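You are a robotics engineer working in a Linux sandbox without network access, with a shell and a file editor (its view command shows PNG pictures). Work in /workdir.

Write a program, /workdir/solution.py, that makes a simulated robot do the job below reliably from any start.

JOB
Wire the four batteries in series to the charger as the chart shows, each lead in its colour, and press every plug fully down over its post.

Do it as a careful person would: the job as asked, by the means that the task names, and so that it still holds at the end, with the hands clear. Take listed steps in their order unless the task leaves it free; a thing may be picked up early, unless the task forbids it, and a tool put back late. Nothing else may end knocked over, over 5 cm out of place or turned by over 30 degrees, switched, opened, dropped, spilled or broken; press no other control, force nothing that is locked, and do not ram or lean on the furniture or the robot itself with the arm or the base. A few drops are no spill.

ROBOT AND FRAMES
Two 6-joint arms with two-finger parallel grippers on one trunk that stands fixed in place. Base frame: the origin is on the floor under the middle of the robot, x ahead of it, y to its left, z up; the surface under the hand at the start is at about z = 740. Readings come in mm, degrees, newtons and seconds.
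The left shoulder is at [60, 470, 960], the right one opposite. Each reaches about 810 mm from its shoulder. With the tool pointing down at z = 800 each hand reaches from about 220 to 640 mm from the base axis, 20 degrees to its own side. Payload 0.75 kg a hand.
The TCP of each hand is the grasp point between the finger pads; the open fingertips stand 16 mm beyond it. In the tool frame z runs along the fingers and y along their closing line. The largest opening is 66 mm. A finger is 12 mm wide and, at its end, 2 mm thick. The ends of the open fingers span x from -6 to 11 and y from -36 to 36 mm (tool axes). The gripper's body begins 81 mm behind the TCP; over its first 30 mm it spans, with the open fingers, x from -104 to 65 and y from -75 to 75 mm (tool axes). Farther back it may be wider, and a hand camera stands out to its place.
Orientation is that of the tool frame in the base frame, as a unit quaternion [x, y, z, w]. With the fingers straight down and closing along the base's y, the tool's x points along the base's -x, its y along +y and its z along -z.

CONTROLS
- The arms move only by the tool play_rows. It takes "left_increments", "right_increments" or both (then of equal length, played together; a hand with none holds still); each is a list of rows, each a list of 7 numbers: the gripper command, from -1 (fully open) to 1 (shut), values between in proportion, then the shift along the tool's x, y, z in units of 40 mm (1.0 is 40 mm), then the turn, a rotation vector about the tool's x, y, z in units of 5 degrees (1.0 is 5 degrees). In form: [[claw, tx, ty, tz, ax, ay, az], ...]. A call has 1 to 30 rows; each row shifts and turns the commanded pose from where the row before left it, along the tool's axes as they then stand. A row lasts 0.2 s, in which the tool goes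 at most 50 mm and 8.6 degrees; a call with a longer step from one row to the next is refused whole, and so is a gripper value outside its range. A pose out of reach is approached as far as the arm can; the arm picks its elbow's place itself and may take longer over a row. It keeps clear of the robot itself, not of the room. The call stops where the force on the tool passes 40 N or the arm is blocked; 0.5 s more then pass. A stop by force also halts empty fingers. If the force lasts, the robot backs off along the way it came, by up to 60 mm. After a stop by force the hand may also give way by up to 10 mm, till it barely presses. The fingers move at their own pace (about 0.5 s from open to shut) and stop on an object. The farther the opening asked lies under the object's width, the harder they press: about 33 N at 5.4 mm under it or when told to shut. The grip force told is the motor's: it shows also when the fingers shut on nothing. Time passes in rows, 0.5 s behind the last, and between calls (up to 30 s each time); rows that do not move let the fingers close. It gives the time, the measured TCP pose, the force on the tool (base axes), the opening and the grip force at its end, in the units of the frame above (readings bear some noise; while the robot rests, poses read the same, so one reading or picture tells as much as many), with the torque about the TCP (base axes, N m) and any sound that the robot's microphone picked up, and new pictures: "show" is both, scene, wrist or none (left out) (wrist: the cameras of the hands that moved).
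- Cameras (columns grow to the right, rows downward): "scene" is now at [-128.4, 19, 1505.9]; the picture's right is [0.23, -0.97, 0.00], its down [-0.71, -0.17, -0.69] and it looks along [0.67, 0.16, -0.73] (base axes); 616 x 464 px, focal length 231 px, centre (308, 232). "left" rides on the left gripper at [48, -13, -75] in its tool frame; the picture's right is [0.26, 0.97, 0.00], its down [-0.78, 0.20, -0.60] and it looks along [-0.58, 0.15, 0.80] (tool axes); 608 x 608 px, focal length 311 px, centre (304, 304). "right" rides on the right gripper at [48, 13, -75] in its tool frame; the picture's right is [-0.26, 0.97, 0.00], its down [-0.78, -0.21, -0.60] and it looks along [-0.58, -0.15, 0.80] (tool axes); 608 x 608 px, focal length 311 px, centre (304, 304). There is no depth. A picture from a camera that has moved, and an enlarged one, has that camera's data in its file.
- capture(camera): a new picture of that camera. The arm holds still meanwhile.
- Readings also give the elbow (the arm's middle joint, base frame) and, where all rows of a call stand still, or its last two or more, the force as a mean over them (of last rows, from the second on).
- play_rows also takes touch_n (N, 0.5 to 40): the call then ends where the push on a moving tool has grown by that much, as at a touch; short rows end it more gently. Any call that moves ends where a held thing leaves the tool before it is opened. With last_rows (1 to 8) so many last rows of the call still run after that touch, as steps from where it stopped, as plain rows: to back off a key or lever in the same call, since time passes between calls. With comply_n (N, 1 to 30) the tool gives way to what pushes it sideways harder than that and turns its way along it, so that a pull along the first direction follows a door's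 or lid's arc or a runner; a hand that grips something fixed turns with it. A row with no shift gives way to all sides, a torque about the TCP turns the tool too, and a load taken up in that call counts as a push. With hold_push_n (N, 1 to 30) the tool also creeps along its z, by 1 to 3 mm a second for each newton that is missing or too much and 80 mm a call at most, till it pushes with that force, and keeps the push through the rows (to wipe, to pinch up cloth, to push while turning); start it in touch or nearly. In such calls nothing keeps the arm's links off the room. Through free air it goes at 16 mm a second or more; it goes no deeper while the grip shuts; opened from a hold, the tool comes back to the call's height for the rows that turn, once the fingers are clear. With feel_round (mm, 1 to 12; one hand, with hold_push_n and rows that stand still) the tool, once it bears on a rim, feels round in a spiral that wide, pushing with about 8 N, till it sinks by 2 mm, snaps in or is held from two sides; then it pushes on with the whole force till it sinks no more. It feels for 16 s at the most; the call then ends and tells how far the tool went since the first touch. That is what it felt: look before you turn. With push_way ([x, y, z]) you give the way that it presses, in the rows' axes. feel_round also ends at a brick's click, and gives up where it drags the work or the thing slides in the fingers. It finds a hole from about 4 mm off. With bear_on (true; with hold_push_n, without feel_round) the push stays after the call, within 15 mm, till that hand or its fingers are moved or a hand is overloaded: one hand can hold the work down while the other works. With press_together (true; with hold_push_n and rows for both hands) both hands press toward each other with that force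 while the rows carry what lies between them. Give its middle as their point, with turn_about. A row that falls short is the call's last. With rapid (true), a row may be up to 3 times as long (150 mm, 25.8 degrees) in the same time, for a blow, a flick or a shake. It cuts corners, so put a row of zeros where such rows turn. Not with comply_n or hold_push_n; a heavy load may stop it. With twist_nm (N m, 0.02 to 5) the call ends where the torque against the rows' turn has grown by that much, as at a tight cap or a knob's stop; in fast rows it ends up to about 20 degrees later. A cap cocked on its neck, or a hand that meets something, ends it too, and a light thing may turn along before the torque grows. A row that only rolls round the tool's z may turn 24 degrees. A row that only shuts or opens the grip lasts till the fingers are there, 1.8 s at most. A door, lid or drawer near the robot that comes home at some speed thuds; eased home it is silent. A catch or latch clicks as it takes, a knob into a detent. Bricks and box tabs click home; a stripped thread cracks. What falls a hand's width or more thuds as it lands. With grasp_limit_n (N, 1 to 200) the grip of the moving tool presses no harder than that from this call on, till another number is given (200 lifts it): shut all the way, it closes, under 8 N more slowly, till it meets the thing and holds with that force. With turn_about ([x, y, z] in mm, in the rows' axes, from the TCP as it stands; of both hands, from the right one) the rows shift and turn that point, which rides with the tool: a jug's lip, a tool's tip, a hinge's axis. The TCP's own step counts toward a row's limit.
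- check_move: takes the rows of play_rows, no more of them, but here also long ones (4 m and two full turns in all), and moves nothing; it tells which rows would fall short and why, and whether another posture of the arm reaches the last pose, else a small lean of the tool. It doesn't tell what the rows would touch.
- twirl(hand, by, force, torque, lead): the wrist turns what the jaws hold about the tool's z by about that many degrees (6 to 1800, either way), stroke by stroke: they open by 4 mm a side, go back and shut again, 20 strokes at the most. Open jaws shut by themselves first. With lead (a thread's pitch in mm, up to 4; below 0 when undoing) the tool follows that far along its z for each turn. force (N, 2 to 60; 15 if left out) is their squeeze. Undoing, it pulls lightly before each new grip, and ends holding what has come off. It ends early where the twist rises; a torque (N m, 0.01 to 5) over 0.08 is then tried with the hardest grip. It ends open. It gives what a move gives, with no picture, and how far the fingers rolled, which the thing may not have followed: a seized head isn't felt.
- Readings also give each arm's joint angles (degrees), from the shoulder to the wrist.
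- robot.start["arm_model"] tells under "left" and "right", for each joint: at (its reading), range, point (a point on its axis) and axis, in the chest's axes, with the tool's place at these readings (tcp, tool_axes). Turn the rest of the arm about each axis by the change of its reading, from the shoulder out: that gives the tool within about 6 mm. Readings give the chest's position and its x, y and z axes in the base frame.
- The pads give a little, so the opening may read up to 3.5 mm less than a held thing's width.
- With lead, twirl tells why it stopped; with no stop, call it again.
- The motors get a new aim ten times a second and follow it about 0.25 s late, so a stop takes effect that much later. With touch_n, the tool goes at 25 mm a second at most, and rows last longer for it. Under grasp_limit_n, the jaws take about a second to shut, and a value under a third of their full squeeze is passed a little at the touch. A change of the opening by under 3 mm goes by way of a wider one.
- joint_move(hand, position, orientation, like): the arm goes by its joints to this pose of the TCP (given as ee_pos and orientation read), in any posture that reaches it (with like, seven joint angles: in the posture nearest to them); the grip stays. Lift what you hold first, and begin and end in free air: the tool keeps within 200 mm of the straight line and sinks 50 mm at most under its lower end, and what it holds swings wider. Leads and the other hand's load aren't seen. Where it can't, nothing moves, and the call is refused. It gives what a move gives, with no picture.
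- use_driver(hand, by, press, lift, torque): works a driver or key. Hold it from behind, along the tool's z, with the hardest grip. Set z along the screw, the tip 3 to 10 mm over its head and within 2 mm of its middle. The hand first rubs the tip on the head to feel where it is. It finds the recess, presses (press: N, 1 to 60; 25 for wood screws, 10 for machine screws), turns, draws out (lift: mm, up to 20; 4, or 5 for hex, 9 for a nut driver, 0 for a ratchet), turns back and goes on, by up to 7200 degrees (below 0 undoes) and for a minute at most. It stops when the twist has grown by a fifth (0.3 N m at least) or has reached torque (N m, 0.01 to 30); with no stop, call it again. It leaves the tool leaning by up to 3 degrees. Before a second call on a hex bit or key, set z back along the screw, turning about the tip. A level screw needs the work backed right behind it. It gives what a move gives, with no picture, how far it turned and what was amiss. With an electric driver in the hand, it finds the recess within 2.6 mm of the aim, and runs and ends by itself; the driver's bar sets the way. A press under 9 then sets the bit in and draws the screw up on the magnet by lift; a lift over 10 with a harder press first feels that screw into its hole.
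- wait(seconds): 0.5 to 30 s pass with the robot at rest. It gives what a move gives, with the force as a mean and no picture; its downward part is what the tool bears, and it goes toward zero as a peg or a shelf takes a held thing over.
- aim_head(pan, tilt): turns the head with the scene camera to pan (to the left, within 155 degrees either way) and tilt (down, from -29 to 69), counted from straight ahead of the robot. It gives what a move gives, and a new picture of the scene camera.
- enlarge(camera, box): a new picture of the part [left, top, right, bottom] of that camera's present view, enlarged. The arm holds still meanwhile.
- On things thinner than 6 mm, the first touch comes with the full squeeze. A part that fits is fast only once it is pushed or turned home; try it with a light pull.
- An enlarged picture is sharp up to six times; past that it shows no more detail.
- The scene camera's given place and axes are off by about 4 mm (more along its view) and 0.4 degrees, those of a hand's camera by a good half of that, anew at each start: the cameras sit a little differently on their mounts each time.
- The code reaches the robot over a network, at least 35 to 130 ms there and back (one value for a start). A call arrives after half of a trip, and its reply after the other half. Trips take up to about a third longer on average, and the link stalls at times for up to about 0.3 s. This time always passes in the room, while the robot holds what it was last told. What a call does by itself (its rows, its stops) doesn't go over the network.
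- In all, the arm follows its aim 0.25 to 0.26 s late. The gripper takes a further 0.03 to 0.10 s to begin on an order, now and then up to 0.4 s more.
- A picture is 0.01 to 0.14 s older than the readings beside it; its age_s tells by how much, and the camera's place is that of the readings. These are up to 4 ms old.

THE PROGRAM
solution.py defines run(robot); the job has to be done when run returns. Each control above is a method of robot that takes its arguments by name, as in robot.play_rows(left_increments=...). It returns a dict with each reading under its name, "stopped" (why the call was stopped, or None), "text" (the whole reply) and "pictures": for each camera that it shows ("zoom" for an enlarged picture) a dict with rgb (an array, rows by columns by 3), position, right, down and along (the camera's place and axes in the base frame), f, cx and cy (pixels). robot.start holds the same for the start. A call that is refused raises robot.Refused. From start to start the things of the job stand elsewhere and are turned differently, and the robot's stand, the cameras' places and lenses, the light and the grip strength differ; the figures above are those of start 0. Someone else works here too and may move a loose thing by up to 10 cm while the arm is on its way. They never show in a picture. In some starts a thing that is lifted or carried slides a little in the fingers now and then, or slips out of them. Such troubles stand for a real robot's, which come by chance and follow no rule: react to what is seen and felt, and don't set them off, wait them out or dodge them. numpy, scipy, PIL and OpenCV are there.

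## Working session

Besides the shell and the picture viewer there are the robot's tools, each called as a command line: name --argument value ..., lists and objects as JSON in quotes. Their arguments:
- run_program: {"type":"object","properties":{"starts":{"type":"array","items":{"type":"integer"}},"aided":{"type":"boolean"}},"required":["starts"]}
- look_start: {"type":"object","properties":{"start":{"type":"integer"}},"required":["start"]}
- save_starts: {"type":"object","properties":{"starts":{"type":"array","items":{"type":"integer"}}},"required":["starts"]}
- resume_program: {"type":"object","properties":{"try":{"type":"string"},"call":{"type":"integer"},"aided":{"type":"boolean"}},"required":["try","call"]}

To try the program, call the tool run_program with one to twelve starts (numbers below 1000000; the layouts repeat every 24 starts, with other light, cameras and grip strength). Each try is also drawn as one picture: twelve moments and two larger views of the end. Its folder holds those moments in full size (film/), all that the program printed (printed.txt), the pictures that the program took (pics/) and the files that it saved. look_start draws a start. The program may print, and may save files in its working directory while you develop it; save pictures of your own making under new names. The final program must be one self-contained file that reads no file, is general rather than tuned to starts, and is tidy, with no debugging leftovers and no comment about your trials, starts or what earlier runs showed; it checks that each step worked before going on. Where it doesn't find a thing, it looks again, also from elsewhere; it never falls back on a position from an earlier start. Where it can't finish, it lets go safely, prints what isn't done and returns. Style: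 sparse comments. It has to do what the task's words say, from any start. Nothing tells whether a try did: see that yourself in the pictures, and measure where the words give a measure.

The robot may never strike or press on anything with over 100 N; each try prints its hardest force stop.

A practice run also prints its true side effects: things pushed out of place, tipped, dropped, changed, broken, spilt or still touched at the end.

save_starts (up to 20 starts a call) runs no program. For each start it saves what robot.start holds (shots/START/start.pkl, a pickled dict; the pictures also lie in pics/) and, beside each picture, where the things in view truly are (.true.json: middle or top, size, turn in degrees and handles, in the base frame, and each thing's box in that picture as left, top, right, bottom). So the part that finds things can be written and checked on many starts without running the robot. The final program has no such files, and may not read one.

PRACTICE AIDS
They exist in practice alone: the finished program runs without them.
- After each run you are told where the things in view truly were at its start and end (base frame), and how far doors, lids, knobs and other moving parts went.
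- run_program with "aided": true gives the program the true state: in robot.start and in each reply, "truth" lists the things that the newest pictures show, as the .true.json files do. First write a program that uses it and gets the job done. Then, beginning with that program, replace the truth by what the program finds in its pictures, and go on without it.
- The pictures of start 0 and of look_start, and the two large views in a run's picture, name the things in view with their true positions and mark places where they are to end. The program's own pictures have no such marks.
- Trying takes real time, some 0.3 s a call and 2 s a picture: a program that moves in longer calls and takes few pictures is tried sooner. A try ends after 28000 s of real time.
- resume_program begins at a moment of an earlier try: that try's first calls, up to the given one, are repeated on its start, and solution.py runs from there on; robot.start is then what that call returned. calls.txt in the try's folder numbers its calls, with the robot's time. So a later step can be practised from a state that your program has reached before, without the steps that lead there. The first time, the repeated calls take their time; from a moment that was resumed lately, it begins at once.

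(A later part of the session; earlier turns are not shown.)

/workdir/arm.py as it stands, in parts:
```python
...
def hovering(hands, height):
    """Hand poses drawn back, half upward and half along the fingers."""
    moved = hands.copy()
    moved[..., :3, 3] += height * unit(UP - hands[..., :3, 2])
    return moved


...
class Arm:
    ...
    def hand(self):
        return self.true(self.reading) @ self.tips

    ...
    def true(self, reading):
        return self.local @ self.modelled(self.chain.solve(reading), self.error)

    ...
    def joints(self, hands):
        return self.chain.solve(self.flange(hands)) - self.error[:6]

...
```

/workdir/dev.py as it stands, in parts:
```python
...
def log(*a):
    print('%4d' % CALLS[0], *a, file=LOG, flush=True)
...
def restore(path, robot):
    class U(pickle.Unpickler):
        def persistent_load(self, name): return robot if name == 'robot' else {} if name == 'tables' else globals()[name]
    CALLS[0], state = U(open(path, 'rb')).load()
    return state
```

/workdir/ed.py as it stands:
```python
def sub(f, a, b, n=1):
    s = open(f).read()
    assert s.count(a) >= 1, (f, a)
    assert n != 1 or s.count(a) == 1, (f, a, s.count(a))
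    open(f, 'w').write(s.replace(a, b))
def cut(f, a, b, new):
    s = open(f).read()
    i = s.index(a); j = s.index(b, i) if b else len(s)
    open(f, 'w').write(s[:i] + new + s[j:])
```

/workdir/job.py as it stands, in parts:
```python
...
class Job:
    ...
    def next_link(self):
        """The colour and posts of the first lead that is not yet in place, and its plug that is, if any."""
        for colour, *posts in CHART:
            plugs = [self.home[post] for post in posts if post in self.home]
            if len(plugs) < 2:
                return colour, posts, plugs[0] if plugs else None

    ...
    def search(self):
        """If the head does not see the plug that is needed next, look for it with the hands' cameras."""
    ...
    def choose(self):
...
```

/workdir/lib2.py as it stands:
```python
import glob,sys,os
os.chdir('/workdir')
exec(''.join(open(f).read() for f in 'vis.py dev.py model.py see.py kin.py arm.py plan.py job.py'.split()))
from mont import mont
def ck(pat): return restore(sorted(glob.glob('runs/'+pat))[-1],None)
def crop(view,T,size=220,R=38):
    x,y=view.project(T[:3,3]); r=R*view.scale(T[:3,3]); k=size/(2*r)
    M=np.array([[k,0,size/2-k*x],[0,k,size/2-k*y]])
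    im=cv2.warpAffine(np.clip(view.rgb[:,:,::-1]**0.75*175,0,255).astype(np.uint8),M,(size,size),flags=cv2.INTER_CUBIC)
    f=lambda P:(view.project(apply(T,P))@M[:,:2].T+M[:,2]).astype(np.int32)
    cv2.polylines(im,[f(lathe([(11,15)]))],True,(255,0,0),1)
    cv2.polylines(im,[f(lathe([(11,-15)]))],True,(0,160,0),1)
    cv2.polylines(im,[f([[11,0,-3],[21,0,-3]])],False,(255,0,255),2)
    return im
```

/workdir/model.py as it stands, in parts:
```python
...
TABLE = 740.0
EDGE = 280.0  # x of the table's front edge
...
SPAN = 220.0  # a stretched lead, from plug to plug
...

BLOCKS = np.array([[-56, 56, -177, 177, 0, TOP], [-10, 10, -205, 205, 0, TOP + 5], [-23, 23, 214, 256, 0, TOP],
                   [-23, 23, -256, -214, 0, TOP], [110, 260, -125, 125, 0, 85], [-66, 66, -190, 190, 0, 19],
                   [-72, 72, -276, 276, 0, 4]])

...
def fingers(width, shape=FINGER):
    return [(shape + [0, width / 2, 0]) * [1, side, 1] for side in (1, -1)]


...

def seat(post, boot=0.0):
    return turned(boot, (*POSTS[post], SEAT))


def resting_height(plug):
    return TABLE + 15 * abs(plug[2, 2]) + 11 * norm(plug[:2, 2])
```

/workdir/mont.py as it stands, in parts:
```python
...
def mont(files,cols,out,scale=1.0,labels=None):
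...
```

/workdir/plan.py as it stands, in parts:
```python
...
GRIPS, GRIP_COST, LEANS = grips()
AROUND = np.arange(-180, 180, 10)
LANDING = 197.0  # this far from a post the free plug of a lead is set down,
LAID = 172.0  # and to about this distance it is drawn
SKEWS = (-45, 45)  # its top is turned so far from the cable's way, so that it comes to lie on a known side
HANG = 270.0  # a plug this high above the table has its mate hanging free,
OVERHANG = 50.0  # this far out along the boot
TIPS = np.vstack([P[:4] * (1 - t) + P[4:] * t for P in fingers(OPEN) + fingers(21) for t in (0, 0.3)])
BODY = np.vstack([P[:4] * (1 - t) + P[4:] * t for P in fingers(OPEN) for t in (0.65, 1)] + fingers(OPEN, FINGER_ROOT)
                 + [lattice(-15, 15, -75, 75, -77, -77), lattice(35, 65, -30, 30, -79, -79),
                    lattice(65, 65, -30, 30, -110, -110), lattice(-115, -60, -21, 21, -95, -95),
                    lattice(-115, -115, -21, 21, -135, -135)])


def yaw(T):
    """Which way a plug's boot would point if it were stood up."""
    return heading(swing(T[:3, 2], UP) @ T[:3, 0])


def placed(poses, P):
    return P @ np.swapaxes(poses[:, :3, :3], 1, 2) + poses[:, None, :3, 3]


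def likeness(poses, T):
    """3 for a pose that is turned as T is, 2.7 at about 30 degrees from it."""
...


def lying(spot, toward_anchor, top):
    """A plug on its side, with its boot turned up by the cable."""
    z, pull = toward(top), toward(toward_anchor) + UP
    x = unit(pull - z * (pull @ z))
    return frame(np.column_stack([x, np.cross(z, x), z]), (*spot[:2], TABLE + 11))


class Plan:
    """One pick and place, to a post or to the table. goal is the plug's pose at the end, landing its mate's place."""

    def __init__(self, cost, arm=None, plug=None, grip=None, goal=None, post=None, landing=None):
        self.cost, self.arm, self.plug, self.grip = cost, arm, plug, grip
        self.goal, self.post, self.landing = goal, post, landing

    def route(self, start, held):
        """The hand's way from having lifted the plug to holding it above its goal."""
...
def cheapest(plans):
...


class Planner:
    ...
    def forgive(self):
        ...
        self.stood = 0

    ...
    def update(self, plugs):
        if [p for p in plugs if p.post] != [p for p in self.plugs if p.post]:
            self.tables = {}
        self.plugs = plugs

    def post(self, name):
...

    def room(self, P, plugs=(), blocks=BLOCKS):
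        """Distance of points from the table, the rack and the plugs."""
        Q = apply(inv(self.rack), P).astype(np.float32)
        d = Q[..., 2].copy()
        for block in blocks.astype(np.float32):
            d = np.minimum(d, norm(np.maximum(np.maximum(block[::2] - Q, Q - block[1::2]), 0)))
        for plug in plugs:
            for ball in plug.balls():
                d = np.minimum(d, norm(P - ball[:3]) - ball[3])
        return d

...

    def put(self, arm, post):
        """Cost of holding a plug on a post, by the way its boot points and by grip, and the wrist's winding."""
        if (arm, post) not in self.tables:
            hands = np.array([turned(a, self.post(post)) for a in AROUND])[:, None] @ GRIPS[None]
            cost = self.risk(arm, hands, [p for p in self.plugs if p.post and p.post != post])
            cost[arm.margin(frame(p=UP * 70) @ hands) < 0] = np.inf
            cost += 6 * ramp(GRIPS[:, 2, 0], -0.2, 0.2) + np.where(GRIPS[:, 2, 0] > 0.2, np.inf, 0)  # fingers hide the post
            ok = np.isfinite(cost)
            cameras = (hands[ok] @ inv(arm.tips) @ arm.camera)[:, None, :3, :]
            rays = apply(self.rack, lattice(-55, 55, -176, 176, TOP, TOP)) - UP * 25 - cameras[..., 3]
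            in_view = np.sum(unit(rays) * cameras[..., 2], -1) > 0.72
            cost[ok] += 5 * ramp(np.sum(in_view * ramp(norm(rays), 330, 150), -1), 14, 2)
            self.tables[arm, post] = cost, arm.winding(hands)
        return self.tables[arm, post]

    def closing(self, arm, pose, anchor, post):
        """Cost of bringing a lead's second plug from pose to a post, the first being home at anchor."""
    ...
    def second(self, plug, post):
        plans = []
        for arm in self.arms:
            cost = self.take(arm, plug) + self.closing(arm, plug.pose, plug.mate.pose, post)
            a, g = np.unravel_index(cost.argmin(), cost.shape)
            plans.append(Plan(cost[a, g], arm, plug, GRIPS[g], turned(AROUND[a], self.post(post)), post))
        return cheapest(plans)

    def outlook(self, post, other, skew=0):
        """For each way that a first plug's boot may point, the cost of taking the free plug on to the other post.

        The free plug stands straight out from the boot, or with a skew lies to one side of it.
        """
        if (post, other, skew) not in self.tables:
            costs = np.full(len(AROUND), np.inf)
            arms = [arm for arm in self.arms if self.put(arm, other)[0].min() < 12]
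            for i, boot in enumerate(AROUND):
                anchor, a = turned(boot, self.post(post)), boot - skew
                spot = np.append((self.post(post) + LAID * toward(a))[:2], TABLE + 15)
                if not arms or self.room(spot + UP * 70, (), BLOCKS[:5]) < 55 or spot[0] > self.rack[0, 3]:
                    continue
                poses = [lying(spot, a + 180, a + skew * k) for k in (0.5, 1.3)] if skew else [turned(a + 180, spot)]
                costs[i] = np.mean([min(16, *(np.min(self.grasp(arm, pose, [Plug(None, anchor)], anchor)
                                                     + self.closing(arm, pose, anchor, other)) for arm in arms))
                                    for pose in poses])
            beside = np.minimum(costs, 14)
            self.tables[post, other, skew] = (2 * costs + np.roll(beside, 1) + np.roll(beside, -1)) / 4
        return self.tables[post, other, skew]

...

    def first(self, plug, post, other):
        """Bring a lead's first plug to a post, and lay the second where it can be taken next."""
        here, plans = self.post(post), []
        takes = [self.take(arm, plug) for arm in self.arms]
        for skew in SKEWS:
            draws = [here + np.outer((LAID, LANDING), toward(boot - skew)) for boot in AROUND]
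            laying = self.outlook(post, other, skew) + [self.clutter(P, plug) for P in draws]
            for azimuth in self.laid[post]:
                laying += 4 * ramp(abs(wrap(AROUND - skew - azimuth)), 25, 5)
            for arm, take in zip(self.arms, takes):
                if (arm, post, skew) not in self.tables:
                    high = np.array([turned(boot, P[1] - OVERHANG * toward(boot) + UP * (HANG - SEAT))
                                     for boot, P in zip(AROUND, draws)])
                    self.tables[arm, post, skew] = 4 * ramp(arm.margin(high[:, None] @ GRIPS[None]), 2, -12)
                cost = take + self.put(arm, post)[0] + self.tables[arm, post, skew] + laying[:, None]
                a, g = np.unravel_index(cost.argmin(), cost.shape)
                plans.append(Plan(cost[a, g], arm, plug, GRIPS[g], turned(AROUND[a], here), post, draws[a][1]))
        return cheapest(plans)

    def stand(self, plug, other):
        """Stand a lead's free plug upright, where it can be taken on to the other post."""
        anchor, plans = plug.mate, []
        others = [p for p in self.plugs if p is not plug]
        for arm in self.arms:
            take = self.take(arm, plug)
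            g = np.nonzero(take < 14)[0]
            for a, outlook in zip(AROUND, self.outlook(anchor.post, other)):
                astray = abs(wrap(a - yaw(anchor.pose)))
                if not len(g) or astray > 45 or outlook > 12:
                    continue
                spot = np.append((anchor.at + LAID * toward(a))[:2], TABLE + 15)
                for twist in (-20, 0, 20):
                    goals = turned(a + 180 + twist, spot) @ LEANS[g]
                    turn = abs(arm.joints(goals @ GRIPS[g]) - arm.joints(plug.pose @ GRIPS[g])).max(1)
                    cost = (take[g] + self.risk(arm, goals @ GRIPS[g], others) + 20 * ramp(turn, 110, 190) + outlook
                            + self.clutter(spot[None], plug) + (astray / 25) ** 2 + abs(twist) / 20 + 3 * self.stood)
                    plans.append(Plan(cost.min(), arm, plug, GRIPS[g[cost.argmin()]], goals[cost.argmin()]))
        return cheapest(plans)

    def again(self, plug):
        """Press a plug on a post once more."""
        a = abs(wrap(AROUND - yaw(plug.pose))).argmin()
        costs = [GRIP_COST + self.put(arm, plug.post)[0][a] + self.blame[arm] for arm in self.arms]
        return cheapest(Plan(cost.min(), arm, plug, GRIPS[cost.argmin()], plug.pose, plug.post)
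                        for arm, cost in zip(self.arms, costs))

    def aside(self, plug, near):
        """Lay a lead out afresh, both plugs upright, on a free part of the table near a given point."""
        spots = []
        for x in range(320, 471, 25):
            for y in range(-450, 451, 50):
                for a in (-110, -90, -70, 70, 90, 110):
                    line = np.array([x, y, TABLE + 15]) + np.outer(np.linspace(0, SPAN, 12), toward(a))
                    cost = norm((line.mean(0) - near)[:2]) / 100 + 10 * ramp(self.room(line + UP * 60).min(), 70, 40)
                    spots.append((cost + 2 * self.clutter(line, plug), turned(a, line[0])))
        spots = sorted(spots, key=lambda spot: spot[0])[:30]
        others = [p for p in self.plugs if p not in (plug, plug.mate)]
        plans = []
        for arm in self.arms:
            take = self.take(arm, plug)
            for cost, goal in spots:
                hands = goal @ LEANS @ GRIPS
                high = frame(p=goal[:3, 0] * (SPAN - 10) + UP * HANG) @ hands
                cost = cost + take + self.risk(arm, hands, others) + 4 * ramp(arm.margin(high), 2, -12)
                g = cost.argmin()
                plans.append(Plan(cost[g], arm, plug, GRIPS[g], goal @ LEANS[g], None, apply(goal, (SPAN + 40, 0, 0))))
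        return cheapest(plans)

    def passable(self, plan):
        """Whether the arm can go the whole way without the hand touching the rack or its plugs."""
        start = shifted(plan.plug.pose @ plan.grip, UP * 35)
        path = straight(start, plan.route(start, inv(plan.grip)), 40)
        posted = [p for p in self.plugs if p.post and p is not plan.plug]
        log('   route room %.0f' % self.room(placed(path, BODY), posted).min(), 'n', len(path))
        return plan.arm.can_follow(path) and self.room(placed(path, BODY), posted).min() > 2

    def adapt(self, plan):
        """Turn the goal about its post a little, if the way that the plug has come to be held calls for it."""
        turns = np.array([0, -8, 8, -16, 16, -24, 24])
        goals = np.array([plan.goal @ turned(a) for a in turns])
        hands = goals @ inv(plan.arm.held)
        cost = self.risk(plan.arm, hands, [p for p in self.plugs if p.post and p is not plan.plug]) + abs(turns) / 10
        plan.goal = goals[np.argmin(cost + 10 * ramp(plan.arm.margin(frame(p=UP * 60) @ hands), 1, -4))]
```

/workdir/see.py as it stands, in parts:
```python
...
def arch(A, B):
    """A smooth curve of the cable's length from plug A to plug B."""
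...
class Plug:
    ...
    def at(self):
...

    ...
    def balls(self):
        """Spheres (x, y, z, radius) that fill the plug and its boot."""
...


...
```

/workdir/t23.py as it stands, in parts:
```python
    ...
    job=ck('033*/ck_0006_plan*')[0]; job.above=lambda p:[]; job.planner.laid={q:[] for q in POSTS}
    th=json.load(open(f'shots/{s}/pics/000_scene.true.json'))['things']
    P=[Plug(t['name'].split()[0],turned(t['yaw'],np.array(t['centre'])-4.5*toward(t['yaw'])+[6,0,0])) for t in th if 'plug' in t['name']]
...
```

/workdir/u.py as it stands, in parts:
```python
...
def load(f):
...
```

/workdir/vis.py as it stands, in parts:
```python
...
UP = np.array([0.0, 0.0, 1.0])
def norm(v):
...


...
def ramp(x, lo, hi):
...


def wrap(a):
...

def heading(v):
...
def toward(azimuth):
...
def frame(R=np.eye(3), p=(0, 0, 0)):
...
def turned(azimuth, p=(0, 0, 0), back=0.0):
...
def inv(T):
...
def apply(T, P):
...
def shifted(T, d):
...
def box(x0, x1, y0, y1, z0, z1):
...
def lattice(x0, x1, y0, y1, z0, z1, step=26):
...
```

View /workdir/viz/a.png

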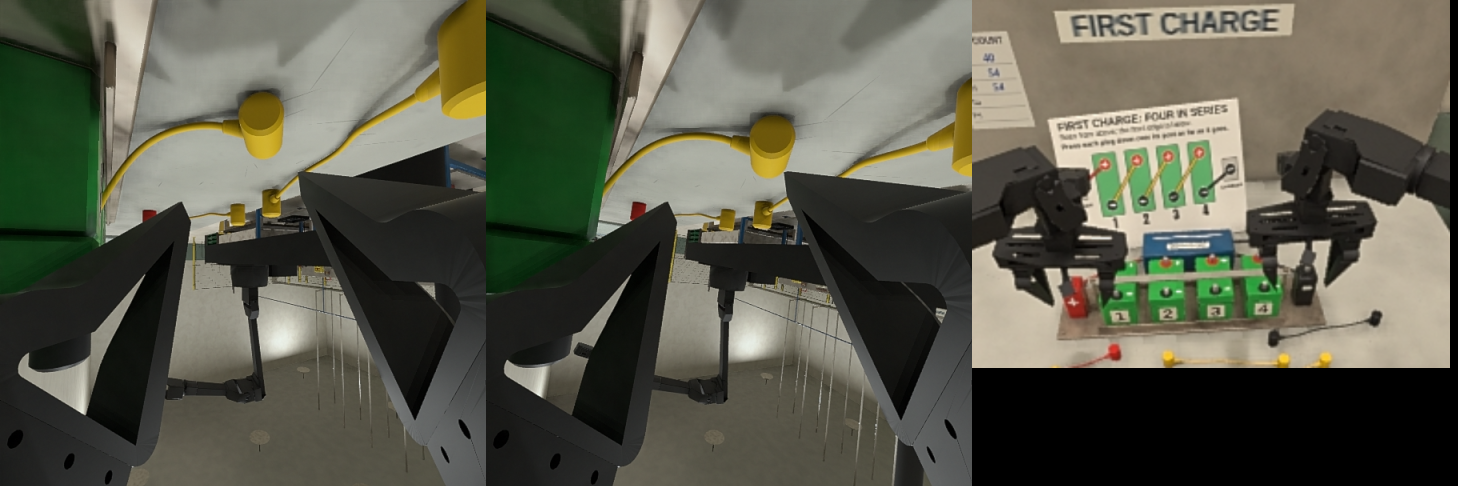

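```bash
cd /workdir; python3 - <<'E'
import re,glob
for d in sorted(glob.glob('runs/03[3-5]*')):
    last=None
    for l in open(d+'/log.txt'):
        m=re.search(r'PLAN (\w+) (\w+).*-> (.*?) boot (-?\d+) lay (-?\d+).*grip az (-?\d+) tilt (-?\d+)',l)
        if m: last=m.groups()
        elif 'PLAN' in l: last=None
        m=re.search(r'FREE (.*?) D (\d+) az (-?\d+).*tilt (\d+) boot (-?\d+)/(-?\d+) top rel (-?\d+)',l)
        if m and last:
            w=lambda a:(a+180)%360-180
            boot,lay=int(last[3]),int(last[4]); s=1 if w(boot-lay)>0 else -1
            print(d[5:],'%-5s %-9s lay %4d skew %3d | D %s daz %4d tilt %3s elev %3s rel %4d  bootrel %4d'%(last[0],last[2],lay,w(boot-lay),m[2],s*w(int(m[3])-lay),m[4],m[6],s*int(m[7]),s*w(int(m[5])-int(m[3])-180))); last=None
E
awk '$1>=270 && $1<=288' runs/035_start65/log.txt | grep -v 'CAL\|proud\|  rack' | cut -c1-150;  awk '$1>=421 && $1<=445' runs/035_start62/log.txt | grep -v 'CAL\|proud\|  rack' | cut -c1-150
```

```text
033_start52 right charger - lay  165 skew -45 | D 165 daz   11 tilt  90 elev  55 rel   28  bootrel  -61
033_start52 right 3 -       lay -135 skew  45 | D 159 daz    7 tilt  90 elev  40 rel   18  bootrel  -72
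033_start52 left  2 -       lay -135 skew  45 | D 172 daz    9 tilt  90 elev  41 rel   34  bootrel  -55
033_start52 left  1 -       lay -135 skew -45 | D 160 daz   12 tilt  90 elev  -2 rel   51  bootrel  -39
033_start52 left  charger + lay  105 skew -45 | D 144 daz   -4 tilt   3 elev   1 rel  -97  bootrel  -20
034_start53 right charger - lay  165 skew -45 | D 161 daz    7 tilt  90 elev  41 rel   29  bootrel  -61
034_start53 right 3 -       lay -135 skew  45 | D 164 daz    7 tilt  90 elev  18 rel   20  bootrel  -70
034_start53 left  2 -       lay -135 skew  45 | D 171 daz    9 tilt  90 elev  63 rel   33  bootrel  -57
034_start53 left  1 -       lay -135 skew -45 | D 148 daz   10 tilt  90 elev  17 rel   37  bootrel  -52
034_start53 left  charger + lay -175 skew  45 | D 157 daz   10 tilt  90 elev   9 rel   55  bootrel  -36
035_start62 right 4 -       lay -115 skew  45 | D 156 daz    7 tilt  90 elev  14 rel   55  bootrel  -36
035_start62 right 3 -       lay -135 skew  45 | D 152 daz    9 tilt  90 elev  -1 rel   76  bootrel  -13
035_start62 right 3 -       lay -115 skew  45 | D 167 daz    6 tilt  90 elev  70 rel   69  bootrel  -21
035_start62 right 3 -       lay -135 skew  45 | D 153 daz    6 tilt  90 elev  -2 rel   80  bootrel   -9
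035_start62 right 3 -       lay -155 skew  45 | D 151 daz    6 tilt  90 elev  -8 rel   77  bootrel  -13
035_start62 left  2 -       lay -135 skew  45 | D 167 daz    8 tilt  90 elev  20 rel   27  bootrel  -63
035_start62 left  1 -       lay -145 skew -45 | D 161 daz    8 tilt  90 elev   0 rel   38  bootrel  -53
035_start62 left  charger + lay -145 skew -45 | D 164 daz   10 tilt  90 elev  14 rel   21  bootrel  -69
035_start65 right charger - lay  155 skew -45 | D 161 daz    6 tilt  90 elev  66 rel   24  bootrel  -65
035_start65 right charger - lay -155 skew -45 | D 158 daz    9 tilt  90 elev   6 rel   53  bootrel  -38
035_start65 right charger - lay  165 skew -45 | D 164 daz    7 tilt  90 elev  64 rel   32  bootrel  -58
035_start65 right charger - lay -105 skew  45 | D 164 daz  -97 tilt  90 elev  54 rel  -32  bootrel   58
035_start65 right charger - lay -155 skew -45 | D 156 daz    7 tilt  90 elev  14 rel   52  bootrel  -37
035_start65 right charger - lay -105 skew  45 | D 157 daz    7 tilt  90 elev  -8 rel   55  bootrel  -34
035_start65 right 3 -       lay -125 skew  45 | D 165 daz    8 tilt  90 elev  35 rel   22  bootrel  -68
035_start65 left  2 -       lay -135 skew  45 | D 167 daz   11 tilt  90 elev  10 rel   34  bootrel  -56
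035_start65 left  2 -       lay -135 skew  45 | D 158 daz   11 tilt  90 elev  40 rel   24  bootrel  -66
035_start65 left  2 -       lay -155 skew  45 | D 179 daz   40 tilt   2 elev   0 rel  -69  bootrel   18
 270    sink 6 [ 0.2 -0.4 -0.3] [ 2.6  0.7 11. ]
 274    posted 4 + [-0.2  0.2 -0.4] lean [-1.6  1.3] 76/112 core 1.00
 276    sink 5 [ -9.7  11.1 -10.6] [-3.5 -3.   3.6]
 277    sink 12 [-11.2  10.3 -12.6] [ 4.4  5.4 -0.5]
 278    sink 20 [-13.1   9.3 -14.6] [-1.5 -0.5 10. ]
 279   press [-13.6   9.8 -14.4] F [-0.9  0.2  9.3]
 281    posted 4 + [ 0.1 -0.3 -0.3] lean [-1.4 -0.8] 74/111 core 1.00
 283    sink 5 [-2.7  4.3  0.2] [3.9 3.3 5.3]
 284    sink 12 [-3.5  4.4 -0.1] [ 5.1  4.2 13.2]
 285    sink 26 [-3.9  4.6 -0.4] [-5.3 -4.2 32.9]
 286   press [-4.8  5.1 -0.3] F [-4.1 -3.7 32.2]
 288    posted 4 + [-0.4  0.1 -0.5] lean [-2.4  0.8] 75/115 core 1.00
 421   held [ 5.9 -2.4  3.2] [-11.7   6.1 -55.7] 28/80
 421   foot [ 0.4 -0.   9.1] lean [-0.3  0.1] F [-0.3 -0.1  6.8]
 422    sink 2 [0.1 0.2 6.3] [-0.9  0.4  9.7]
 423    sink 4 [0.2 0.1 5.8] [-4.   2.6 14.6]
 424    sink 6 [0.2 0.  5.1] [-2.7  1.2 17. ]
 425    sink 8 [0.1 0.1 4.6] [-3.1  0.9 19.3]
 426    sink 10 [0.5 0.2 4.2] [-0.3  0.2 21.8]
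 430    posted charger + [-0.  -0.1  3.5] lean [ 5.3 -0.3] 30/50 core 1.00
 432    sink 5 [ 1.3 -0.6  4.2] [ 1.4 -0.9 14.5]
 433    sink 12 [-0.6 -0.1 -0.2] [ 5.4 -2.2 21.6]
 434    sink 20 [-0.5 -0.1 -0. ] [-9.6  3.6 23.5]
 435   press [-1.  -0.4 -0.5] F [-7.8  2.8 24.1]
 437    posted charger + [-4.5 -1.7  5.1] lean [-6. 15.] 31/81 core 1.00
 439    sink 5 [-2.2  0.7 -0.2] [-12.7   5.8   8.1]
 440    sink 12 [-2.2  0.9 -0.4] [ 2.1 -0.8 17.3]
 441    sink 24.988259747275983 [-2.2  1.2 -0.5] [-0.5 -0.2 30.9]
 442   press [-2.5  0.7 -0.6] F [-0.6 -0.6 32.5]
 444    posted charger + [-4.9 -1.8  5.6] lean [-8.1 14.8] 30/81 core 1.00
 445 RETRY the red plug does not go fully down on charger +
```

```bash
cd /workdir; awk '$1>=262 && $1<=286' runs/035_start65/log.txt | grep -v 'proud\|held' | cut -c1-110; grep -h proud runs/03[3-5]*/log.txt | awk '{for(i=1;i<=NF;i++) if($i ~ /^\[/){print $(i-1); break}}' | sort -n | uniq -c | tr '\n' ';' | tr -s ' '
```

```text
 263    rack right [-1.2 -0.2 -1. ] [-0.4  0.8  0.1] [[56. 94.]]
 263    CAL right [ 41.  44.  67. -54.  38.  71.] [-1.5  0.7 -0.1  0.4 -0.8 -0.1] 3 [-0.7  0.1  0.   4.3 -0.2 
 263   foot [-0.3 -2.2 69.3] lean [ 0.5 -0.6] F [-6.9 -5.   1.7]
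 264    rack right [ 0.4 -0.4 -0.6] [-0.1 -0.7 -0.5] [[137.4 364. ]]
 264    CAL right [ 41.  48.  69. -61.  35.  79.] [-0.3  0.9  0.6  0.4 -0.   0.4] 1 [-0.6  0.1 -0.   4.2 -0.2 
 264   foot [ 0.7 -0.5 29.8] lean [ 0.1 -0. ] F [1.8 0.4 2.9]
 265    rack right [0.3 0.2 0.2] [-0. -0.  0.] [[136.8 413. ]]
 265    CAL right [ 41.  48.  69. -61.  35.  80.] [-0.5  0.8  0.4  0.4 -0.   0.4] 1 [-0.6  0.1 -0.   4.2 -0.2 
 265   foot [ 0.3 -0.1 24.1] lean [ 0.1 -0. ] F [3.1 1.5 3. ]
 266    rack right [-0.4 -0.4  0.1] [-0.1  0.1 -0.1] [[223.5 479. ]]
 266    CAL right [ 41.  49.  70. -62.  34.  81.] [-0.1  0.8  0.3  0.4 -0.2  0.5] 1 [-0.6  0.1  0.   4.2 -0.3 
 266   foot [-1.6  0.5 18.3] lean [0.2 0.1] F [2.  1.1 3.1]
 267    rack right [ 0.2  0.3 -0.2] [ 0.  -0.1  0. ] [[191.1 436. ]]
 267    CAL right [ 41.  50.  70. -65.  33.  84.] [-0.2  0.6  0.5  0.4 -0.1  0.4] 1 [-0.6  0.1  0.   4.2 -0.3 
 267   foot [ 0.   0.  10.4] lean [-0.8  0.2] F [-0.9  0.3  5. ]
 268    sink 2 [ 0.2 -0.2  6.4] [-6.7 -7.3  4.3]
 269    sink 4 [ 0.  -0.2  4.1] [ 1.6 -0.1 10.6]
 270    sink 6 [ 0.2 -0.4 -0.3] [ 2.6  0.7 11. ]
 274    rack right [ 0.  -0.   0.2] [ 0.1 -0.1  0.1] [[201.7 398. ]]
 274    CAL right [ 42.  48.  69. -60.  33.  77.] [-0.1  0.6  0.4  0.3  0.   0.4] 1 [-0.6  0.1  0.   4.2 -0.3 
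 274    posted 4 + [-0.2  0.2 -0.4] lean [-1.6  1.3] 76/112 core 1.00
 276    sink 5 [ -9.7  11.1 -10.6] [-3.5 -3.   3.6]
 277    sink 12 [-11.2  10.3 -12.6] [ 4.4  5.4 -0.5]
 278    sink 20 [-13.1   9.3 -14.6] [-1.5 -0.5 10. ]
 279    rack right [ 0.5 -0.4 -0.3] [0.1 0.4 0.2] [[266.3 531. ]]
 279    CAL right [ 42.  50.  71. -61.  32.  82.] [-0.8  1.3  0.5  0.2 -0.3  0.1] 1 [-0.6  0.1  0.   4.2 -0.3 
 279   press [-13.6   9.8 -14.4] F [-0.9  0.2  9.3]
 281    rack right [-0.5  0.5  0.1] [-0.  -0.4  0. ] [[198.9 401. ]]
 281    CAL right [ 41.  48.  70. -59.  33.  77.] [-0.   0.6  0.6  0.2  0.1  0.1] 0 [-0.6  0.1  0.   4.2 -0.3 
 281    posted 4 + [ 0.1 -0.3 -0.3] lean [-1.4 -0.8] 74/111 core 1.00
 283    sink 5 [-2.7  4.3  0.2] [3.9 3.3 5.3]
 284    sink 12 [-3.5  4.4 -0.1] [ 5.1  4.2 13.2]
 285    sink 26 [-3.9  4.6 -0.4] [-5.3 -4.2 32.9]
 286    rack right [ 0.7 -0.5 -0.2] [ 0.   0.4 -0.2] [[191.8 488. ]]
 286    CAL right [ 41.  49.  70. -62.  32.  81.] [-1.1  1.2  0.6  0.2 -0.3  0.3] 1 [-0.6  0.1  0.   4.2 -0.3 
 286   press [-4.8  5.1 -0.3] F [-4.1 -3.7 32.2]
 11 -3.8; 30 -1.5; 28 -1.4; 57 -1.3; 44 -1.2; 82 -1.1; 17 -1.0; 14 -0.9; 1 -0.8; 13 -0.6; 1 -0.4; 4 -0.2; 2 0.1; 4 0.3; 1 1.3;
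```

```bash
cd /workdir; cat > t26.py <<'E'
exec(open('lib2.py').read())
np.set_printoptions(precision=2)
for run in sys.argv[1:]:
  print(run)
  for f in sorted(glob.glob('runs/%s/ck_*'%run)):
    if 'plan' in f: continue
    job=restore(f,None)[0]
    a=job.plan.arm if job.plan else None
    a=a or last; last=a
    print(f[-14:-4],a.side[0],' '.join('%5.2f/%5.2f'%tuple(a.lag[:,j]) for j in range(6)))
E
python3 t26.py 035_start65 2>&1 | head -40; python3 t26.py 035_start62 034_start53| awk 'NR%3==0'
```

```text
035_start65
0014_mount r  0.03/ 0.02 -1.30/ 0.12 -0.42/ 0.01 -0.68/-0.70 -0.23/-0.22  0.55/ 0.24
_0037_step r  0.03/ 0.02 -1.30/ 0.12 -0.42/ 0.01 -0.68/-0.70 -0.23/-0.22  0.55/ 0.24
0050_mount r  0.26/ 0.14 -1.16/ 0.59 -1.09/ 0.18 -0.90/-0.29 -0.25/ 0.32 -0.03/ 0.56
_0069_step r  0.26/ 0.14 -1.16/ 0.59 -1.09/ 0.18 -0.90/-0.29 -0.25/ 0.32 -0.03/ 0.56
0083_mount r  0.26/ 0.13 -1.19/ 0.35 -0.76/ 0.39 -1.05/-0.29 -0.28/ 0.07  0.02/ 0.71
_0102_step r  0.26/ 0.13 -1.19/ 0.35 -0.76/ 0.39 -1.05/-0.29 -0.28/ 0.07  0.02/ 0.71
_0110_step r  0.26/ 0.13 -1.19/ 0.35 -0.76/ 0.39 -1.05/-0.29 -0.28/ 0.07  0.02/ 0.71
0121_mount r  0.35/ 0.23 -0.83/ 0.37 -0.30/ 0.07 -0.78/-0.22 -0.34/-0.36 -0.05/ 0.37
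_0137_step r  0.35/ 0.23 -0.83/ 0.37 -0.30/ 0.07 -0.78/-0.22 -0.34/-0.36 -0.05/ 0.37
_0151_step r  0.35/ 0.23 -0.83/ 0.37 -0.30/ 0.07 -0.78/-0.22 -0.34/-0.36 -0.05/ 0.37
0165_mount r  0.22/ 0.13 -1.09/ 0.45 -0.60/ 0.25 -0.73/-0.48 -0.38/-0.12  0.57/ 0.21
_0184_step r  0.22/ 0.13 -1.09/ 0.45 -0.60/ 0.25 -0.73/-0.48 -0.38/-0.12  0.57/ 0.21
0196_mount r  0.27/ 0.54 -1.49/ 0.25 -0.33/ 0.30 -0.85/-0.41 -0.37/-0.32  0.02/ 0.59
_0215_step r  0.27/ 0.54 -1.49/ 0.25 -0.33/ 0.30 -0.85/-0.41 -0.37/-0.32  0.02/ 0.59
0228_mount r  0.52/ 0.19 -1.04/ 0.69 -0.71/ 0.16 -0.35/ 0.13 -0.39/-0.34 -0.24/ 0.20
_0252_step r  0.52/ 0.19 -1.04/ 0.69 -0.71/ 0.16 -0.35/ 0.13 -0.39/-0.34 -0.24/ 0.20
0263_mount r  0.61/ 0.19 -0.89/ 1.00 -1.05/-0.18 -0.75/-0.25 -0.09/-0.38 -0.02/ 0.35
_0289_step r  0.61/ 0.19 -0.89/ 1.00 -1.05/-0.18 -0.75/-0.25 -0.09/-0.38 -0.02/ 0.35
0300_mount l -0.07/ 0.03 -1.12/ 0.23 -0.14/ 0.39 -0.00/ 0.17 -0.57/-0.11  0.02/-0.01
_0334_step l -0.07/ 0.03 -1.12/ 0.23 -0.14/ 0.39 -0.00/ 0.17 -0.57/-0.11  0.02/-0.01
0346_mount l -0.08/-0.13 -1.57/-0.06  0.23/ 0.75 -0.04/ 0.87 -0.62/-0.40 -0.23/ 0.12
_0386_step l -0.08/-0.13 -1.57/-0.06  0.23/ 0.75 -0.04/ 0.87 -0.62/-0.40 -0.23/ 0.12
0399_mount l  0.00/ 0.06 -1.85/-0.33  0.73/ 1.02 -0.17/ 0.64 -0.40/-0.87 -0.18/ 0.42
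_0421_step l  0.00/ 0.06 -1.85/-0.33  0.73/ 1.02 -0.17/ 0.64 -0.40/-0.87 -0.18/ 0.42
0433_mount r -0.08/ 0.05 -0.94/ 0.82 -1.07/-0.07 -0.58/-0.44 -0.39/-0.16  0.21/ 0.17
_0456_step r -0.08/ 0.05 -0.94/ 0.82 -1.07/-0.07 -0.58/-0.44 -0.39/-0.16  0.21/ 0.17
_0474_step r -0.08/ 0.05 -0.94/ 0.82 -1.07/-0.07 -0.58/-0.44 -0.39/-0.16  0.21/ 0.17
_0488_step r -0.08/ 0.05 -0.94/ 0.82 -1.07/-0.07 -0.58/-0.44 -0.39/-0.16  0.21/ 0.17
_0503_step r -0.08/ 0.05 -0.94/ 0.82 -1.07/-0.07 -0.58/-0.44 -0.39/-0.16  0.21/ 0.17
_0510_step r -0.08/ 0.05 -0.94/ 0.82 -1.07/-0.07 -0.58/-0.44 -0.39/-0.16  0.21/ 0.17
_0517_step r -0.08/ 0.05 -0.94/ 0.82 -1.07/-0.07 -0.58/-0.44 -0.39/-0.16  0.21/ 0.17
_0524_step r -0.08/ 0.05 -0.94/ 0.82 -1.07/-0.07 -0.58/-0.44 -0.39/-0.16  0.21/ 0.17
_0531_step r -0.08/ 0.05 -0.94/ 0.82 -1.07/-0.07 -0.58/-0.44 -0.39/-0.16  0.21/ 0.17
_0036_step r -0.12/ 0.22 -1.19/ 0.26 -0.30/ 0.62 -0.86/-0.15 -0.30/-0.10  0.20/ 0.30
0080_mount r -0.18/-0.02 -1.28/ 0.17 -0.21/ 0.69 -0.42/-0.22 -0.46/-0.34 -0.08/ 0.08
_0127_step r -0.18/-0.02 -1.28/ 0.17 -0.21/ 0.69 -0.42/-0.22 -0.46/-0.34 -0.08/ 0.08
_0173_step r -0.13/ 0.18 -1.18/-0.43 -0.72/-0.11  0.02/ 0.48 -0.58/ 0.05 -0.24/-0.11
0219_mount r -0.07/ 0.19 -1.58/-0.25 -1.15/-0.41 -0.06/ 0.15 -0.12/ 0.10 -0.16/ 0.35
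_0270_step r -0.17/ 0.10 -1.83/-0.58 -0.67/-0.02  0.20/ 0.27 -0.25/-0.05 -0.21/-0.13
0317_mount r -0.21/ 0.08 -1.96/-0.66 -0.15/ 0.23 -0.36/ 0.94 -0.42/ 0.16 -0.49/ 0.00
_0369_step l -0.12/-0.00 -1.60/ 0.01  0.25/ 0.68 -0.16/ 0.22 -0.28/-0.29  0.08/ 0.27
0414_mount l -0.13/ 0.02 -1.34/ 0.27  0.34/ 0.51  0.03/ 0.44 -0.07/ 0.17 -0.42/ 0.24
0474_mount l -0.05/ 0.06 -1.34/ 0.09 -0.22/ 0.54 -0.10/ 0.17 -0.38/ 0.26 -0.18/ 0.12
0015_mount r  0.01/ 0.04 -1.29/-0.05 -0.24/ 0.54 -0.10/ 0.30 -0.14/ 0.02  0.04/-0.05
0070_mount r -0.09/-0.03 -2.03/-0.28 -0.55/ 0.27 -0.26/ 0.11 -0.15/-0.13 -0.02/ 0.00
_0119_step r -0.02/ 0.05 -2.12/-0.61 -0.33/ 0.04  0.08/ 0.05  0.11/-0.31 -0.22/ 0.09
0169_mount l  0.14/-0.09 -1.24/ 0.40 -0.78/ 0.22  0.33/ 0.57  0.19/ 0.39 -0.29/-0.09
_0220_step r -0.19/ 0.18 -2.22/-0.65 -0.42/ 0.31 -0.31/ 0.45 -0.27/ 0.18  0.11/ 0.04
0265_mount l  0.16/ 0.09 -1.11/ 0.60 -1.09/ 0.05 -0.02/-0.01 -0.48/ 0.32 -0.16/ 0.40
_0319_step l -0.19/-0.14 -0.98/ 0.96 -1.85/-0.52  1.11/ 0.77 -0.08/ 0.94 -0.72/-0.84
0350_mount l  0.10/ 0.19 -1.07/ 0.51 -0.85/ 0.41  0.35/ 0.16 -0.15/ 0.29  0.36/ 0.65
_0388_step l  0.04/ 0.13 -0.96/ 0.47 -0.35/ 0.01  0.30/ 0.08 -0.14/ 0.21  0.05/ 0.70
```

```bash
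cd /workdir; cp plan.py plan_v3.py; cp job.py job_v3.py; cp see.py see_v3.py; python3 - <<'E'
from ed import *
# ---- model
sub('model.py','''                   [-72, 72, -276, 276, 0, 4]])''','''                   [-72, 72, -276, 276, 0, 4], [-900, 900, -900, 900, -90, 0]])''')
sub('model.py','''BLOCKS = np.array(''','''# Boxes round the batteries, their bar, the charger's posts, the charger, the tray, the plate and the table.
BLOCKS = np.array(''')
cut('model.py','def seat(','def resting_height','')
# ---- plan
cut('plan.py','LANDING = 197.0','HANG = 270.0','''LANDING = 197.0  # this far from a post the free plug of a lead is set down,
LAID = 160.0  # and to about this distance it is drawn
SKEWS = (-45, 45)  # the boot on the post is turned so far from that way, to tip the free plug to a known side
LYING = ((21, 25), (30, 58), (37, 10), (54, 10), (75, 5))  # how it may then lie: turn of its top, rise of its boot
STOOD = 172.0  # this far from the post it stands upright
''')
sub('plan.py','''                    lattice(-115, -115, -21, 21, -135, -135)])
''','''                    lattice(-115, -115, -21, 21, -135, -135), box(-30, 30, -30, 30, -175, -135)])
JAW = lattice(0, 0, -24, 24, 15, 15, 8)
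''')
cut('plan.py','def lying(','class Plan:','''def landings(anchor, skew):
    """The poses that the free plug may come to rest in, given the plug on the post."""
    side, way = np.sign(skew), heading(anchor[:3, 0]) - 0.82 * skew
    if not skew:
        return [turned(way + 180, (*(anchor[:3, 3] + STOOD * toward(way))[:2], TABLE + 15))]
    poses = []
    for turn, rise in LYING:
        z, x = toward(way + side * turn), turned(way + side * (turn + 90), back=rise)[:3, 0]
        poses.append(frame(np.column_stack([x, np.cross(z, x), z]), (*(anchor[:3, 3] + LAID * toward(way))[:2], TABLE + 11)))
    return poses


''')
cut('plan.py','    def room(','    def put(','''    def posted(self, but=None):
        return [p for p in self.plugs if p.post and p is not but]

    def loose(self, but):
        """The plugs on the table, but for those of one lead."""
        return [p for p in self.plugs if not p.post and p not in (but, but.mate)]

    def room(self, P, plugs=(), blocks=BLOCKS):
        """Distance of points from the table, the rack and the plugs."""
        Q = apply(inv(self.rack), P).astype(np.float32)
        d = np.full(Q.shape[:-1], np.inf)
        for block in blocks.astype(np.float32):
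            d = np.minimum(d, norm(np.maximum(np.maximum(block[::2] - Q, Q - block[1::2]), 0)))
        for plug in plugs:
            for ball in plug.balls():
                d = np.minimum(d, norm(P - ball[:3]) - ball[3])
        return d

    def nearness(self, hands, plugs, blocks=BLOCKS):
        cost = np.zeros(len(hands))
        for P, least, enough in ((TIPS, 0.01, 3), (BODY, 4, 18)):
            ok = np.isfinite(cost)
            if ok.any():
                near = [p for p in plugs if norm(hands[ok, :3, 3] - p.at).min() < norm(P).max() + 50]
                d = self.room(placed(hands[ok], P), near, blocks).min(1)
                cost[ok] += np.where(d > least, 4 * ramp(d, enough, least) ** 2, np.inf)
        return cost

    def risk(self, arm, hands, plugs):
        """Cost of hand poses: it grows near joint limits and near things."""
        margin = arm.margin(hands)
        cost = np.where(margin > 0, 3 * ramp(margin, 14, 0) ** 2 + 4 * ramp(margin, 4, 0), np.inf)
        cost[margin > 0] += self.nearness(hands[margin > 0], plugs)
        return cost

    def access(self, arm, hands, plugs):
        """The same for poses that are reached and left along the fingers."""
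        cost = np.where(hands[:, 2, 2] < -0.4, 0, np.inf)
        for height in (0, 25, 48, 70):
            ok = np.isfinite(cost)
            if not ok.any():
                break
            T = hovering(hands[ok], height)
            if height:
                free = self.room(placed(T, BODY), plugs).min(1) > 5
                if height < 70:
                    free &= np.minimum(arm.margin(T), arm.margin(frame(p=UP * 0.73 * height) @ hands[ok])) > 0
                cost[ok] += np.where(free, 0, np.inf)
            else:
                cost[ok] = self.risk(arm, T, plugs)
        return cost

    def crowding(self, hands, others):
        """Cost of hand poses near loose plugs, or with the cable of one between the fingers."""
        cost = self.nearness(hands, others, BLOCKS[:0])
        cables = [p.cable for p in others if p.mate]
        if cables and len(hands):
            apart = norm((placed(hands, JAW)[:, :, None] - np.vstack(cables))[..., :2]).min((1, 2))
            cost += 10 * ramp(apart, 16, 8)
        return cost

    def grasp(self, arm, pose, plugs, anchor=None):
        """Cost of each grip on a plug, whose cable may rise to an anchor."""
        hands = pose @ GRIPS
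        cost = GRIP_COST + self.access(arm, hands, plugs)
        ok = np.isfinite(cost)
        if anchor is not None and ok.any():
            cable = (arch(pose, anchor)[2::3] - hands[ok, None, :3, 3]) @ hands[ok, :3, :3]
            cost[ok] += 4 * ramp(norm(cable[:, :, None] - BODY).min((1, 2)), 22, 10)
        return cost

    def take(self, arm, plug):
        """Cost of each grip on a plug where it is; the one that the hand is ready for comes cheaper."""
        hands = plug.pose @ GRIPS
        anchor = None if plug.anchor is None else plug.mate.pose
        cost = self.grasp(arm, plug.pose, self.posted(plug) + [plug.mate] * bool(plug.mate), anchor) + self.blame[arm]
        ok = np.isfinite(cost)
        cost[ok] += self.crowding(hands[ok], self.loose(plug))
        if norm(arm.hand[:3, 3] - plug.at) < 110:
            cost -= 0.8 * ramp(likeness(hands, arm.hand), 2.5, 3)
        return cost

''')
cut('plan.py','    def outlook(','    def first(','''    def chances(self, post, other, skew):
        """The best hand poses for taking a free plug on to the other post, and their cost.

        They are given for each way that the boot on the first post may point, and each of its landings.
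        """
        if (post, other, skew) not in self.tables:
            arms = [arm for arm in self.arms if self.put(arm, other)[0].min() < 12]
            table = self.tables[post, other, skew] = {}
            for i, boot in enumerate(AROUND):
                anchor = turned(boot, self.post(post))
                poses = landings(anchor, skew)
                spot = poses[0][:3, 3]
                if arms and self.room(spot + UP * 70, (), BLOCKS[:5]) > 48 and spot[0] < self.rack[0, 3]:
                    plugs = [p for p in self.posted() if p.post != post] + [Plug(None, anchor)]
                    costs = np.array([np.min([self.grasp(arm, pose, plugs, anchor)
                                              + self.closing(arm, pose, anchor, other).min(0) for arm in arms], 0)
                                      for pose in poses])
                    best = costs.argsort(1)[:, :20]
                    table[i] = np.array(poses)[:, None] @ GRIPS[best], np.take_along_axis(costs, best, 1)
        return self.tables[post, other, skew]

    def outlook(self, post, other, skew, others):
        """For each way that a first plug's boot may point, the likely cost of the second among other loose plugs."""
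        expected = np.full(len(AROUND), np.inf)
        for i, (hands, costs) in self.chances(post, other, skew).items():
            ok, costs = costs < 16, np.minimum(costs, 16)
            costs[ok] += self.crowding(hands[ok], others)
            expected[i] = np.minimum(costs.min(1), 16).mean()
        beside = np.minimum(expected, 14)
        return (4 * expected + np.roll(beside, 1) + np.roll(beside, -1)) / 6

    def clutter(self, P, others):
        """Cost of laying a lead along the points P among other loose plugs."""
        cost = 0.0
        if others:
            cost += 8 * ramp(min(norm((P - p.at)[:, :2]).min() for p in others), 65, 25) ** 2
            cables = [p.cable for p in others if p.mate]
            if cables:
                cost += 2.5 * ramp(norm((P[:, None] - np.vstack(cables))[..., :2]).min(), 28, 10)
        return cost + 20 * ramp(P[:, 0].min() - EDGE, 45, 10)

''')
sub('plan.py','''        here, plans = self.post(post), []
''','''        here, others, plans = self.post(post), self.loose(plug), []
''')
sub('plan.py','''            laying = self.outlook(post, other, skew) + [self.clutter(P, plug) for P in draws]
''','''            laying = self.outlook(post, other, skew, others) + [self.clutter(P, others) for P in draws]
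''')
cut('plan.py','''        anchor, plans = plug.mate, []
''','    def again(','''        anchor, others, plans = plug.mate, self.loose(plug), []
        outlooks = self.outlook(anchor.post, other, 0, others)
        for arm in self.arms:
            take = self.take(arm, plug)
            g = np.nonzero(take < 14)[0]
            for a, outlook in zip(AROUND, outlooks):
                astray = abs(wrap(a - yaw(anchor.pose)))
                if not len(g) or astray > 45 or outlook > 12:
                    continue
                (upright,) = landings(turned(a, anchor.at), 0)
                for twist in (-20, 0, 20):
                    goals = upright @ turned(twist) @ LEANS[g]
                    hands = goals @ GRIPS[g]
                    turn = abs(arm.joints(hands) - arm.joints(plug.pose @ GRIPS[g])).max(1)
                    cost = (take[g] + self.access(arm, hands, self.posted() + others) + 20 * ramp(turn, 110, 190) + outlook
                            + self.clutter(upright[None, :3, 3], others) + (astray / 25) ** 2 + abs(twist) / 20 + 3 * self.stood)
                    plans.append(Plan(cost.min(), arm, plug, GRIPS[g[cost.argmin()]], goals[cost.argmin()]))
        return cheapest(plans)

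''')
sub('plan.py','''        spots = []
        for x in range(320''','''        spots, others = [], self.loose(plug)
        for x in range(320''')
sub('plan.py','2 * self.clutter(line, plug)','2 * self.clutter(line, others)')
sub('plan.py','''        others = [p for p in self.plugs if p not in (plug, plug.mate)]
        plans = []
        for arm in self.arms:
            take = self.take(arm, plug)
            for cost, goal in spots:
                hands = goal @ LEANS @ GRIPS
                high = frame(p=goal[:3, 0] * (SPAN - 10) + UP * HANG) @ hands
                cost = cost + take + self.risk(arm, hands, others) + 4 * ramp(arm.margin(high), 2, -12)
                g = cost.argmin()
                plans.append(Plan(cost[g], arm, plug, GRIPS[g], goal @ LEANS[g], None, apply(goal, (SPAN + 40, 0, 0))))
''','''        plans = []
        for arm in self.arms:
            take = self.take(arm, plug)
            g = take.argsort()[:60]
            for cost, goal in spots:
                hands = goal @ LEANS[g] @ GRIPS[g]
                high = frame(p=goal[:3, 0] * (SPAN - 10) + UP * HANG) @ hands
                cost = cost + take[g] + self.access(arm, hands, self.posted(plug) + others) + 4 * ramp(arm.margin(high), 2, -12)
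                k = g[cost.argmin()]
                plans.append(Plan(cost.min(), arm, plug, GRIPS[k], goal @ LEANS[k], None, apply(goal, (SPAN + 40, 0, 0))))
''')
sub('plan.py','''        posted = [p for p in self.plugs if p.post and p is not plan.plug]
''','''        posted = self.posted(plan.plug)
''')
sub('plan.py','self.risk(plan.arm, hands, [p for p in self.plugs if p.post and p is not plan.plug])','self.risk(plan.arm, hands, self.posted(plan.plug))')
sub('plan.py','[p for p in self.plugs if p.post and p.post != post])','[p for p in self.posted() if p.post != post])')
sub('plan.py','if [p for p in plugs if p.post] != [p for p in self.plugs if p.post]:','if [p for p in plugs if p.post] != self.posted():')
E
cat > t22.py <<'E'
# dry run: t22.py layouts [seed] ; draws viz/dry_<layout>.png
exec(open('lib2.py').read())
import json
rng=np.random.default_rng(int(sys.argv[2]) if len(sys.argv)>2 else 1)
def draw(job,P,text):
    im=np.full((260,520,3),235,np.uint8); f=lambda p:(int(260-p[1]*0.48),int(260-(p[0]-230)*0.48))
    for b in BLOCKS[:5]: cv2.fillConvexPoly(im,cv2.convexHull(np.array([f(q) for q in apply(job.rack,box(*b))])),(150,200,150))
    cv2.line(im,f((EDGE,500)),f((EDGE,-500)),(0,0,0))
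    for p in P:
        c={'red':(0,0,220),'yellow':(0,180,220),'black':(0,0,0)}[p.colour]
        cv2.circle(im,f(p.at),6,c,-1 if p.pose[2,2]>.5 else 2); cv2.line(im,f(p.at),f(p.at+p.pose[:3,2]*30),(255,0,0),1)
        if p.mate: cv2.line(im,f(p.at),f(p.mate.at),c,2)
    cv2.putText(im,text,(4,16),0,0.5,(255,0,255),1); return im
def crosses(a,b):
    o=lambda p,q,r:np.sign((q-p)[0]*(r-p)[1]-(q-p)[1]*(r-p)[0])
    return o(a.at,a.mate.at,b.at)!=o(a.at,a.mate.at,b.mate.at) and o(b.at,b.mate.at,a.at)!=o(b.at,b.mate.at,a.mate.at)
for s in [int(x) for x in sys.argv[1].split(',')]:
    t0=time.time()
    job=ck('035_start62/ck_0006_plan*')[0]; job.above=lambda p:[]
    th=json.load(open(f'shots/{s}/pics/000_scene.true.json'))['things']
    P=[Plug(t['name'].split()[0],turned(t['yaw'],np.array(t['centre'])-4.5*toward(t['yaw'])+[job.rack[0,3]-551,0,0])) for t in th if 'plug' in t['name']]
    for a in P:
        a.mate=min((b for b in P if b is not a and b.colour==a.colour),key=lambda b:norm(b.at-apply(a.pose,(220,0,0))),default=None)
        if a.mate: a.cable=np.linspace(a.at,a.mate.at,30)
    out=[]; ims=[]
    for k in range(18):
        job.plugs=P; job.planner.plugs=[]; job.planner.update(list(P))
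        if k==0: job.planner.tables={}
        if not job.next_link(): break
        try: p=job.choose()
        except Retry as e: out.append(str(e)); break
        imp=sum(b.max() for b in job.planner.blame.values())
        out.append('%s%s %.0f%s'%(p.arm.side[0],(p.post or ('ASIDE' if p.landing is not None else 'STAND')).replace('charger','C').replace(' ',''),p.cost,'!' if imp else ''))
        A=p.plug
        if A.post: out[-1]+='RELAY'; del job.home[A.post]; A.post=None
        ims.append(draw(job,P,'%d next %s %s'%(s,out[-1],A.at[:2].round())))
        A.pose=p.goal.copy() if p.post else turned(yaw(p.goal),(*p.goal[:2,3],755))
        if p.post: A.post=p.post; A.firm=True; job.home[p.post]=A; job.planner.forgive()
        else: job.planner.stood+=1
        if p.landing is not None and A.mate:
            a=heading(p.landing-A.at)
            if p.post:
                job.planner.laid[p.post].append(a)
                keep=LYING; LYING=[(rng.choice([20,25,30,35,52,55,70,78])+rng.uniform(-3,3),rng.choice([-8,0,10,15,20,40,60,68]))]
                A.mate.pose=shifted(landings(A.pose,wrap(yaw(p.goal)-a))[0],toward(a)*rng.uniform(-9,9)); LYING=keep
            else: A.mate.pose=turned(a+180,A.at+220*toward(a))
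        if A.mate: A.cable=A.mate.cable=np.linspace(A.at,A.mate.at,30)
    mont(ims,3,'viz/dry_%d.png'%s,1)
    print(s,'%.0fs'%(time.time()-t0),' | '.join(out),flush=True)
E
export OMP_NUM_THREADS=1 OPENBLAS_NUM_THREADS=1; (python3 t22.py 17,8 > d1.txt 2>&1 &  python3 t22.py 14,20 > d2.txt 2>&1; wait); cat d1.txt d2.txt
```

```text
17 42s r4- 5 | rC- 5 | r3- 5 | r4+ 6 | r2- 8 | rSTAND 10 | r3+ 5 | l1- 6 | l2+ 5 | lC+ 5 | l1+ 10
8 45s r4- 7 | rC- 5 | r3- 10 | r4+ 6 | r2- 7 | rSTAND 10 | r3+ 5 | l1- 6 | l2+ 2 | lC+ 5 | lSTAND 14 | l1+ 2
14 58s r4- 5 | rC- 5 | r3- 13 | r3- 15RELAY | r3- 17RELAY | lSTAND 16 | r4+ 6 | r2- 7 | rSTAND 10 | r3+ 4 | l1- 6 | l2+ 5 | lC+ 5 | lSTAND 12 | l1+ 2
20 41s r4- 5 | rC- 4 | r3- 6 | r4+ 5 | l2- 8 | r3+ 10 | l1- 5 | l2+ 4 | lC+ 5 | l1+ 5
```

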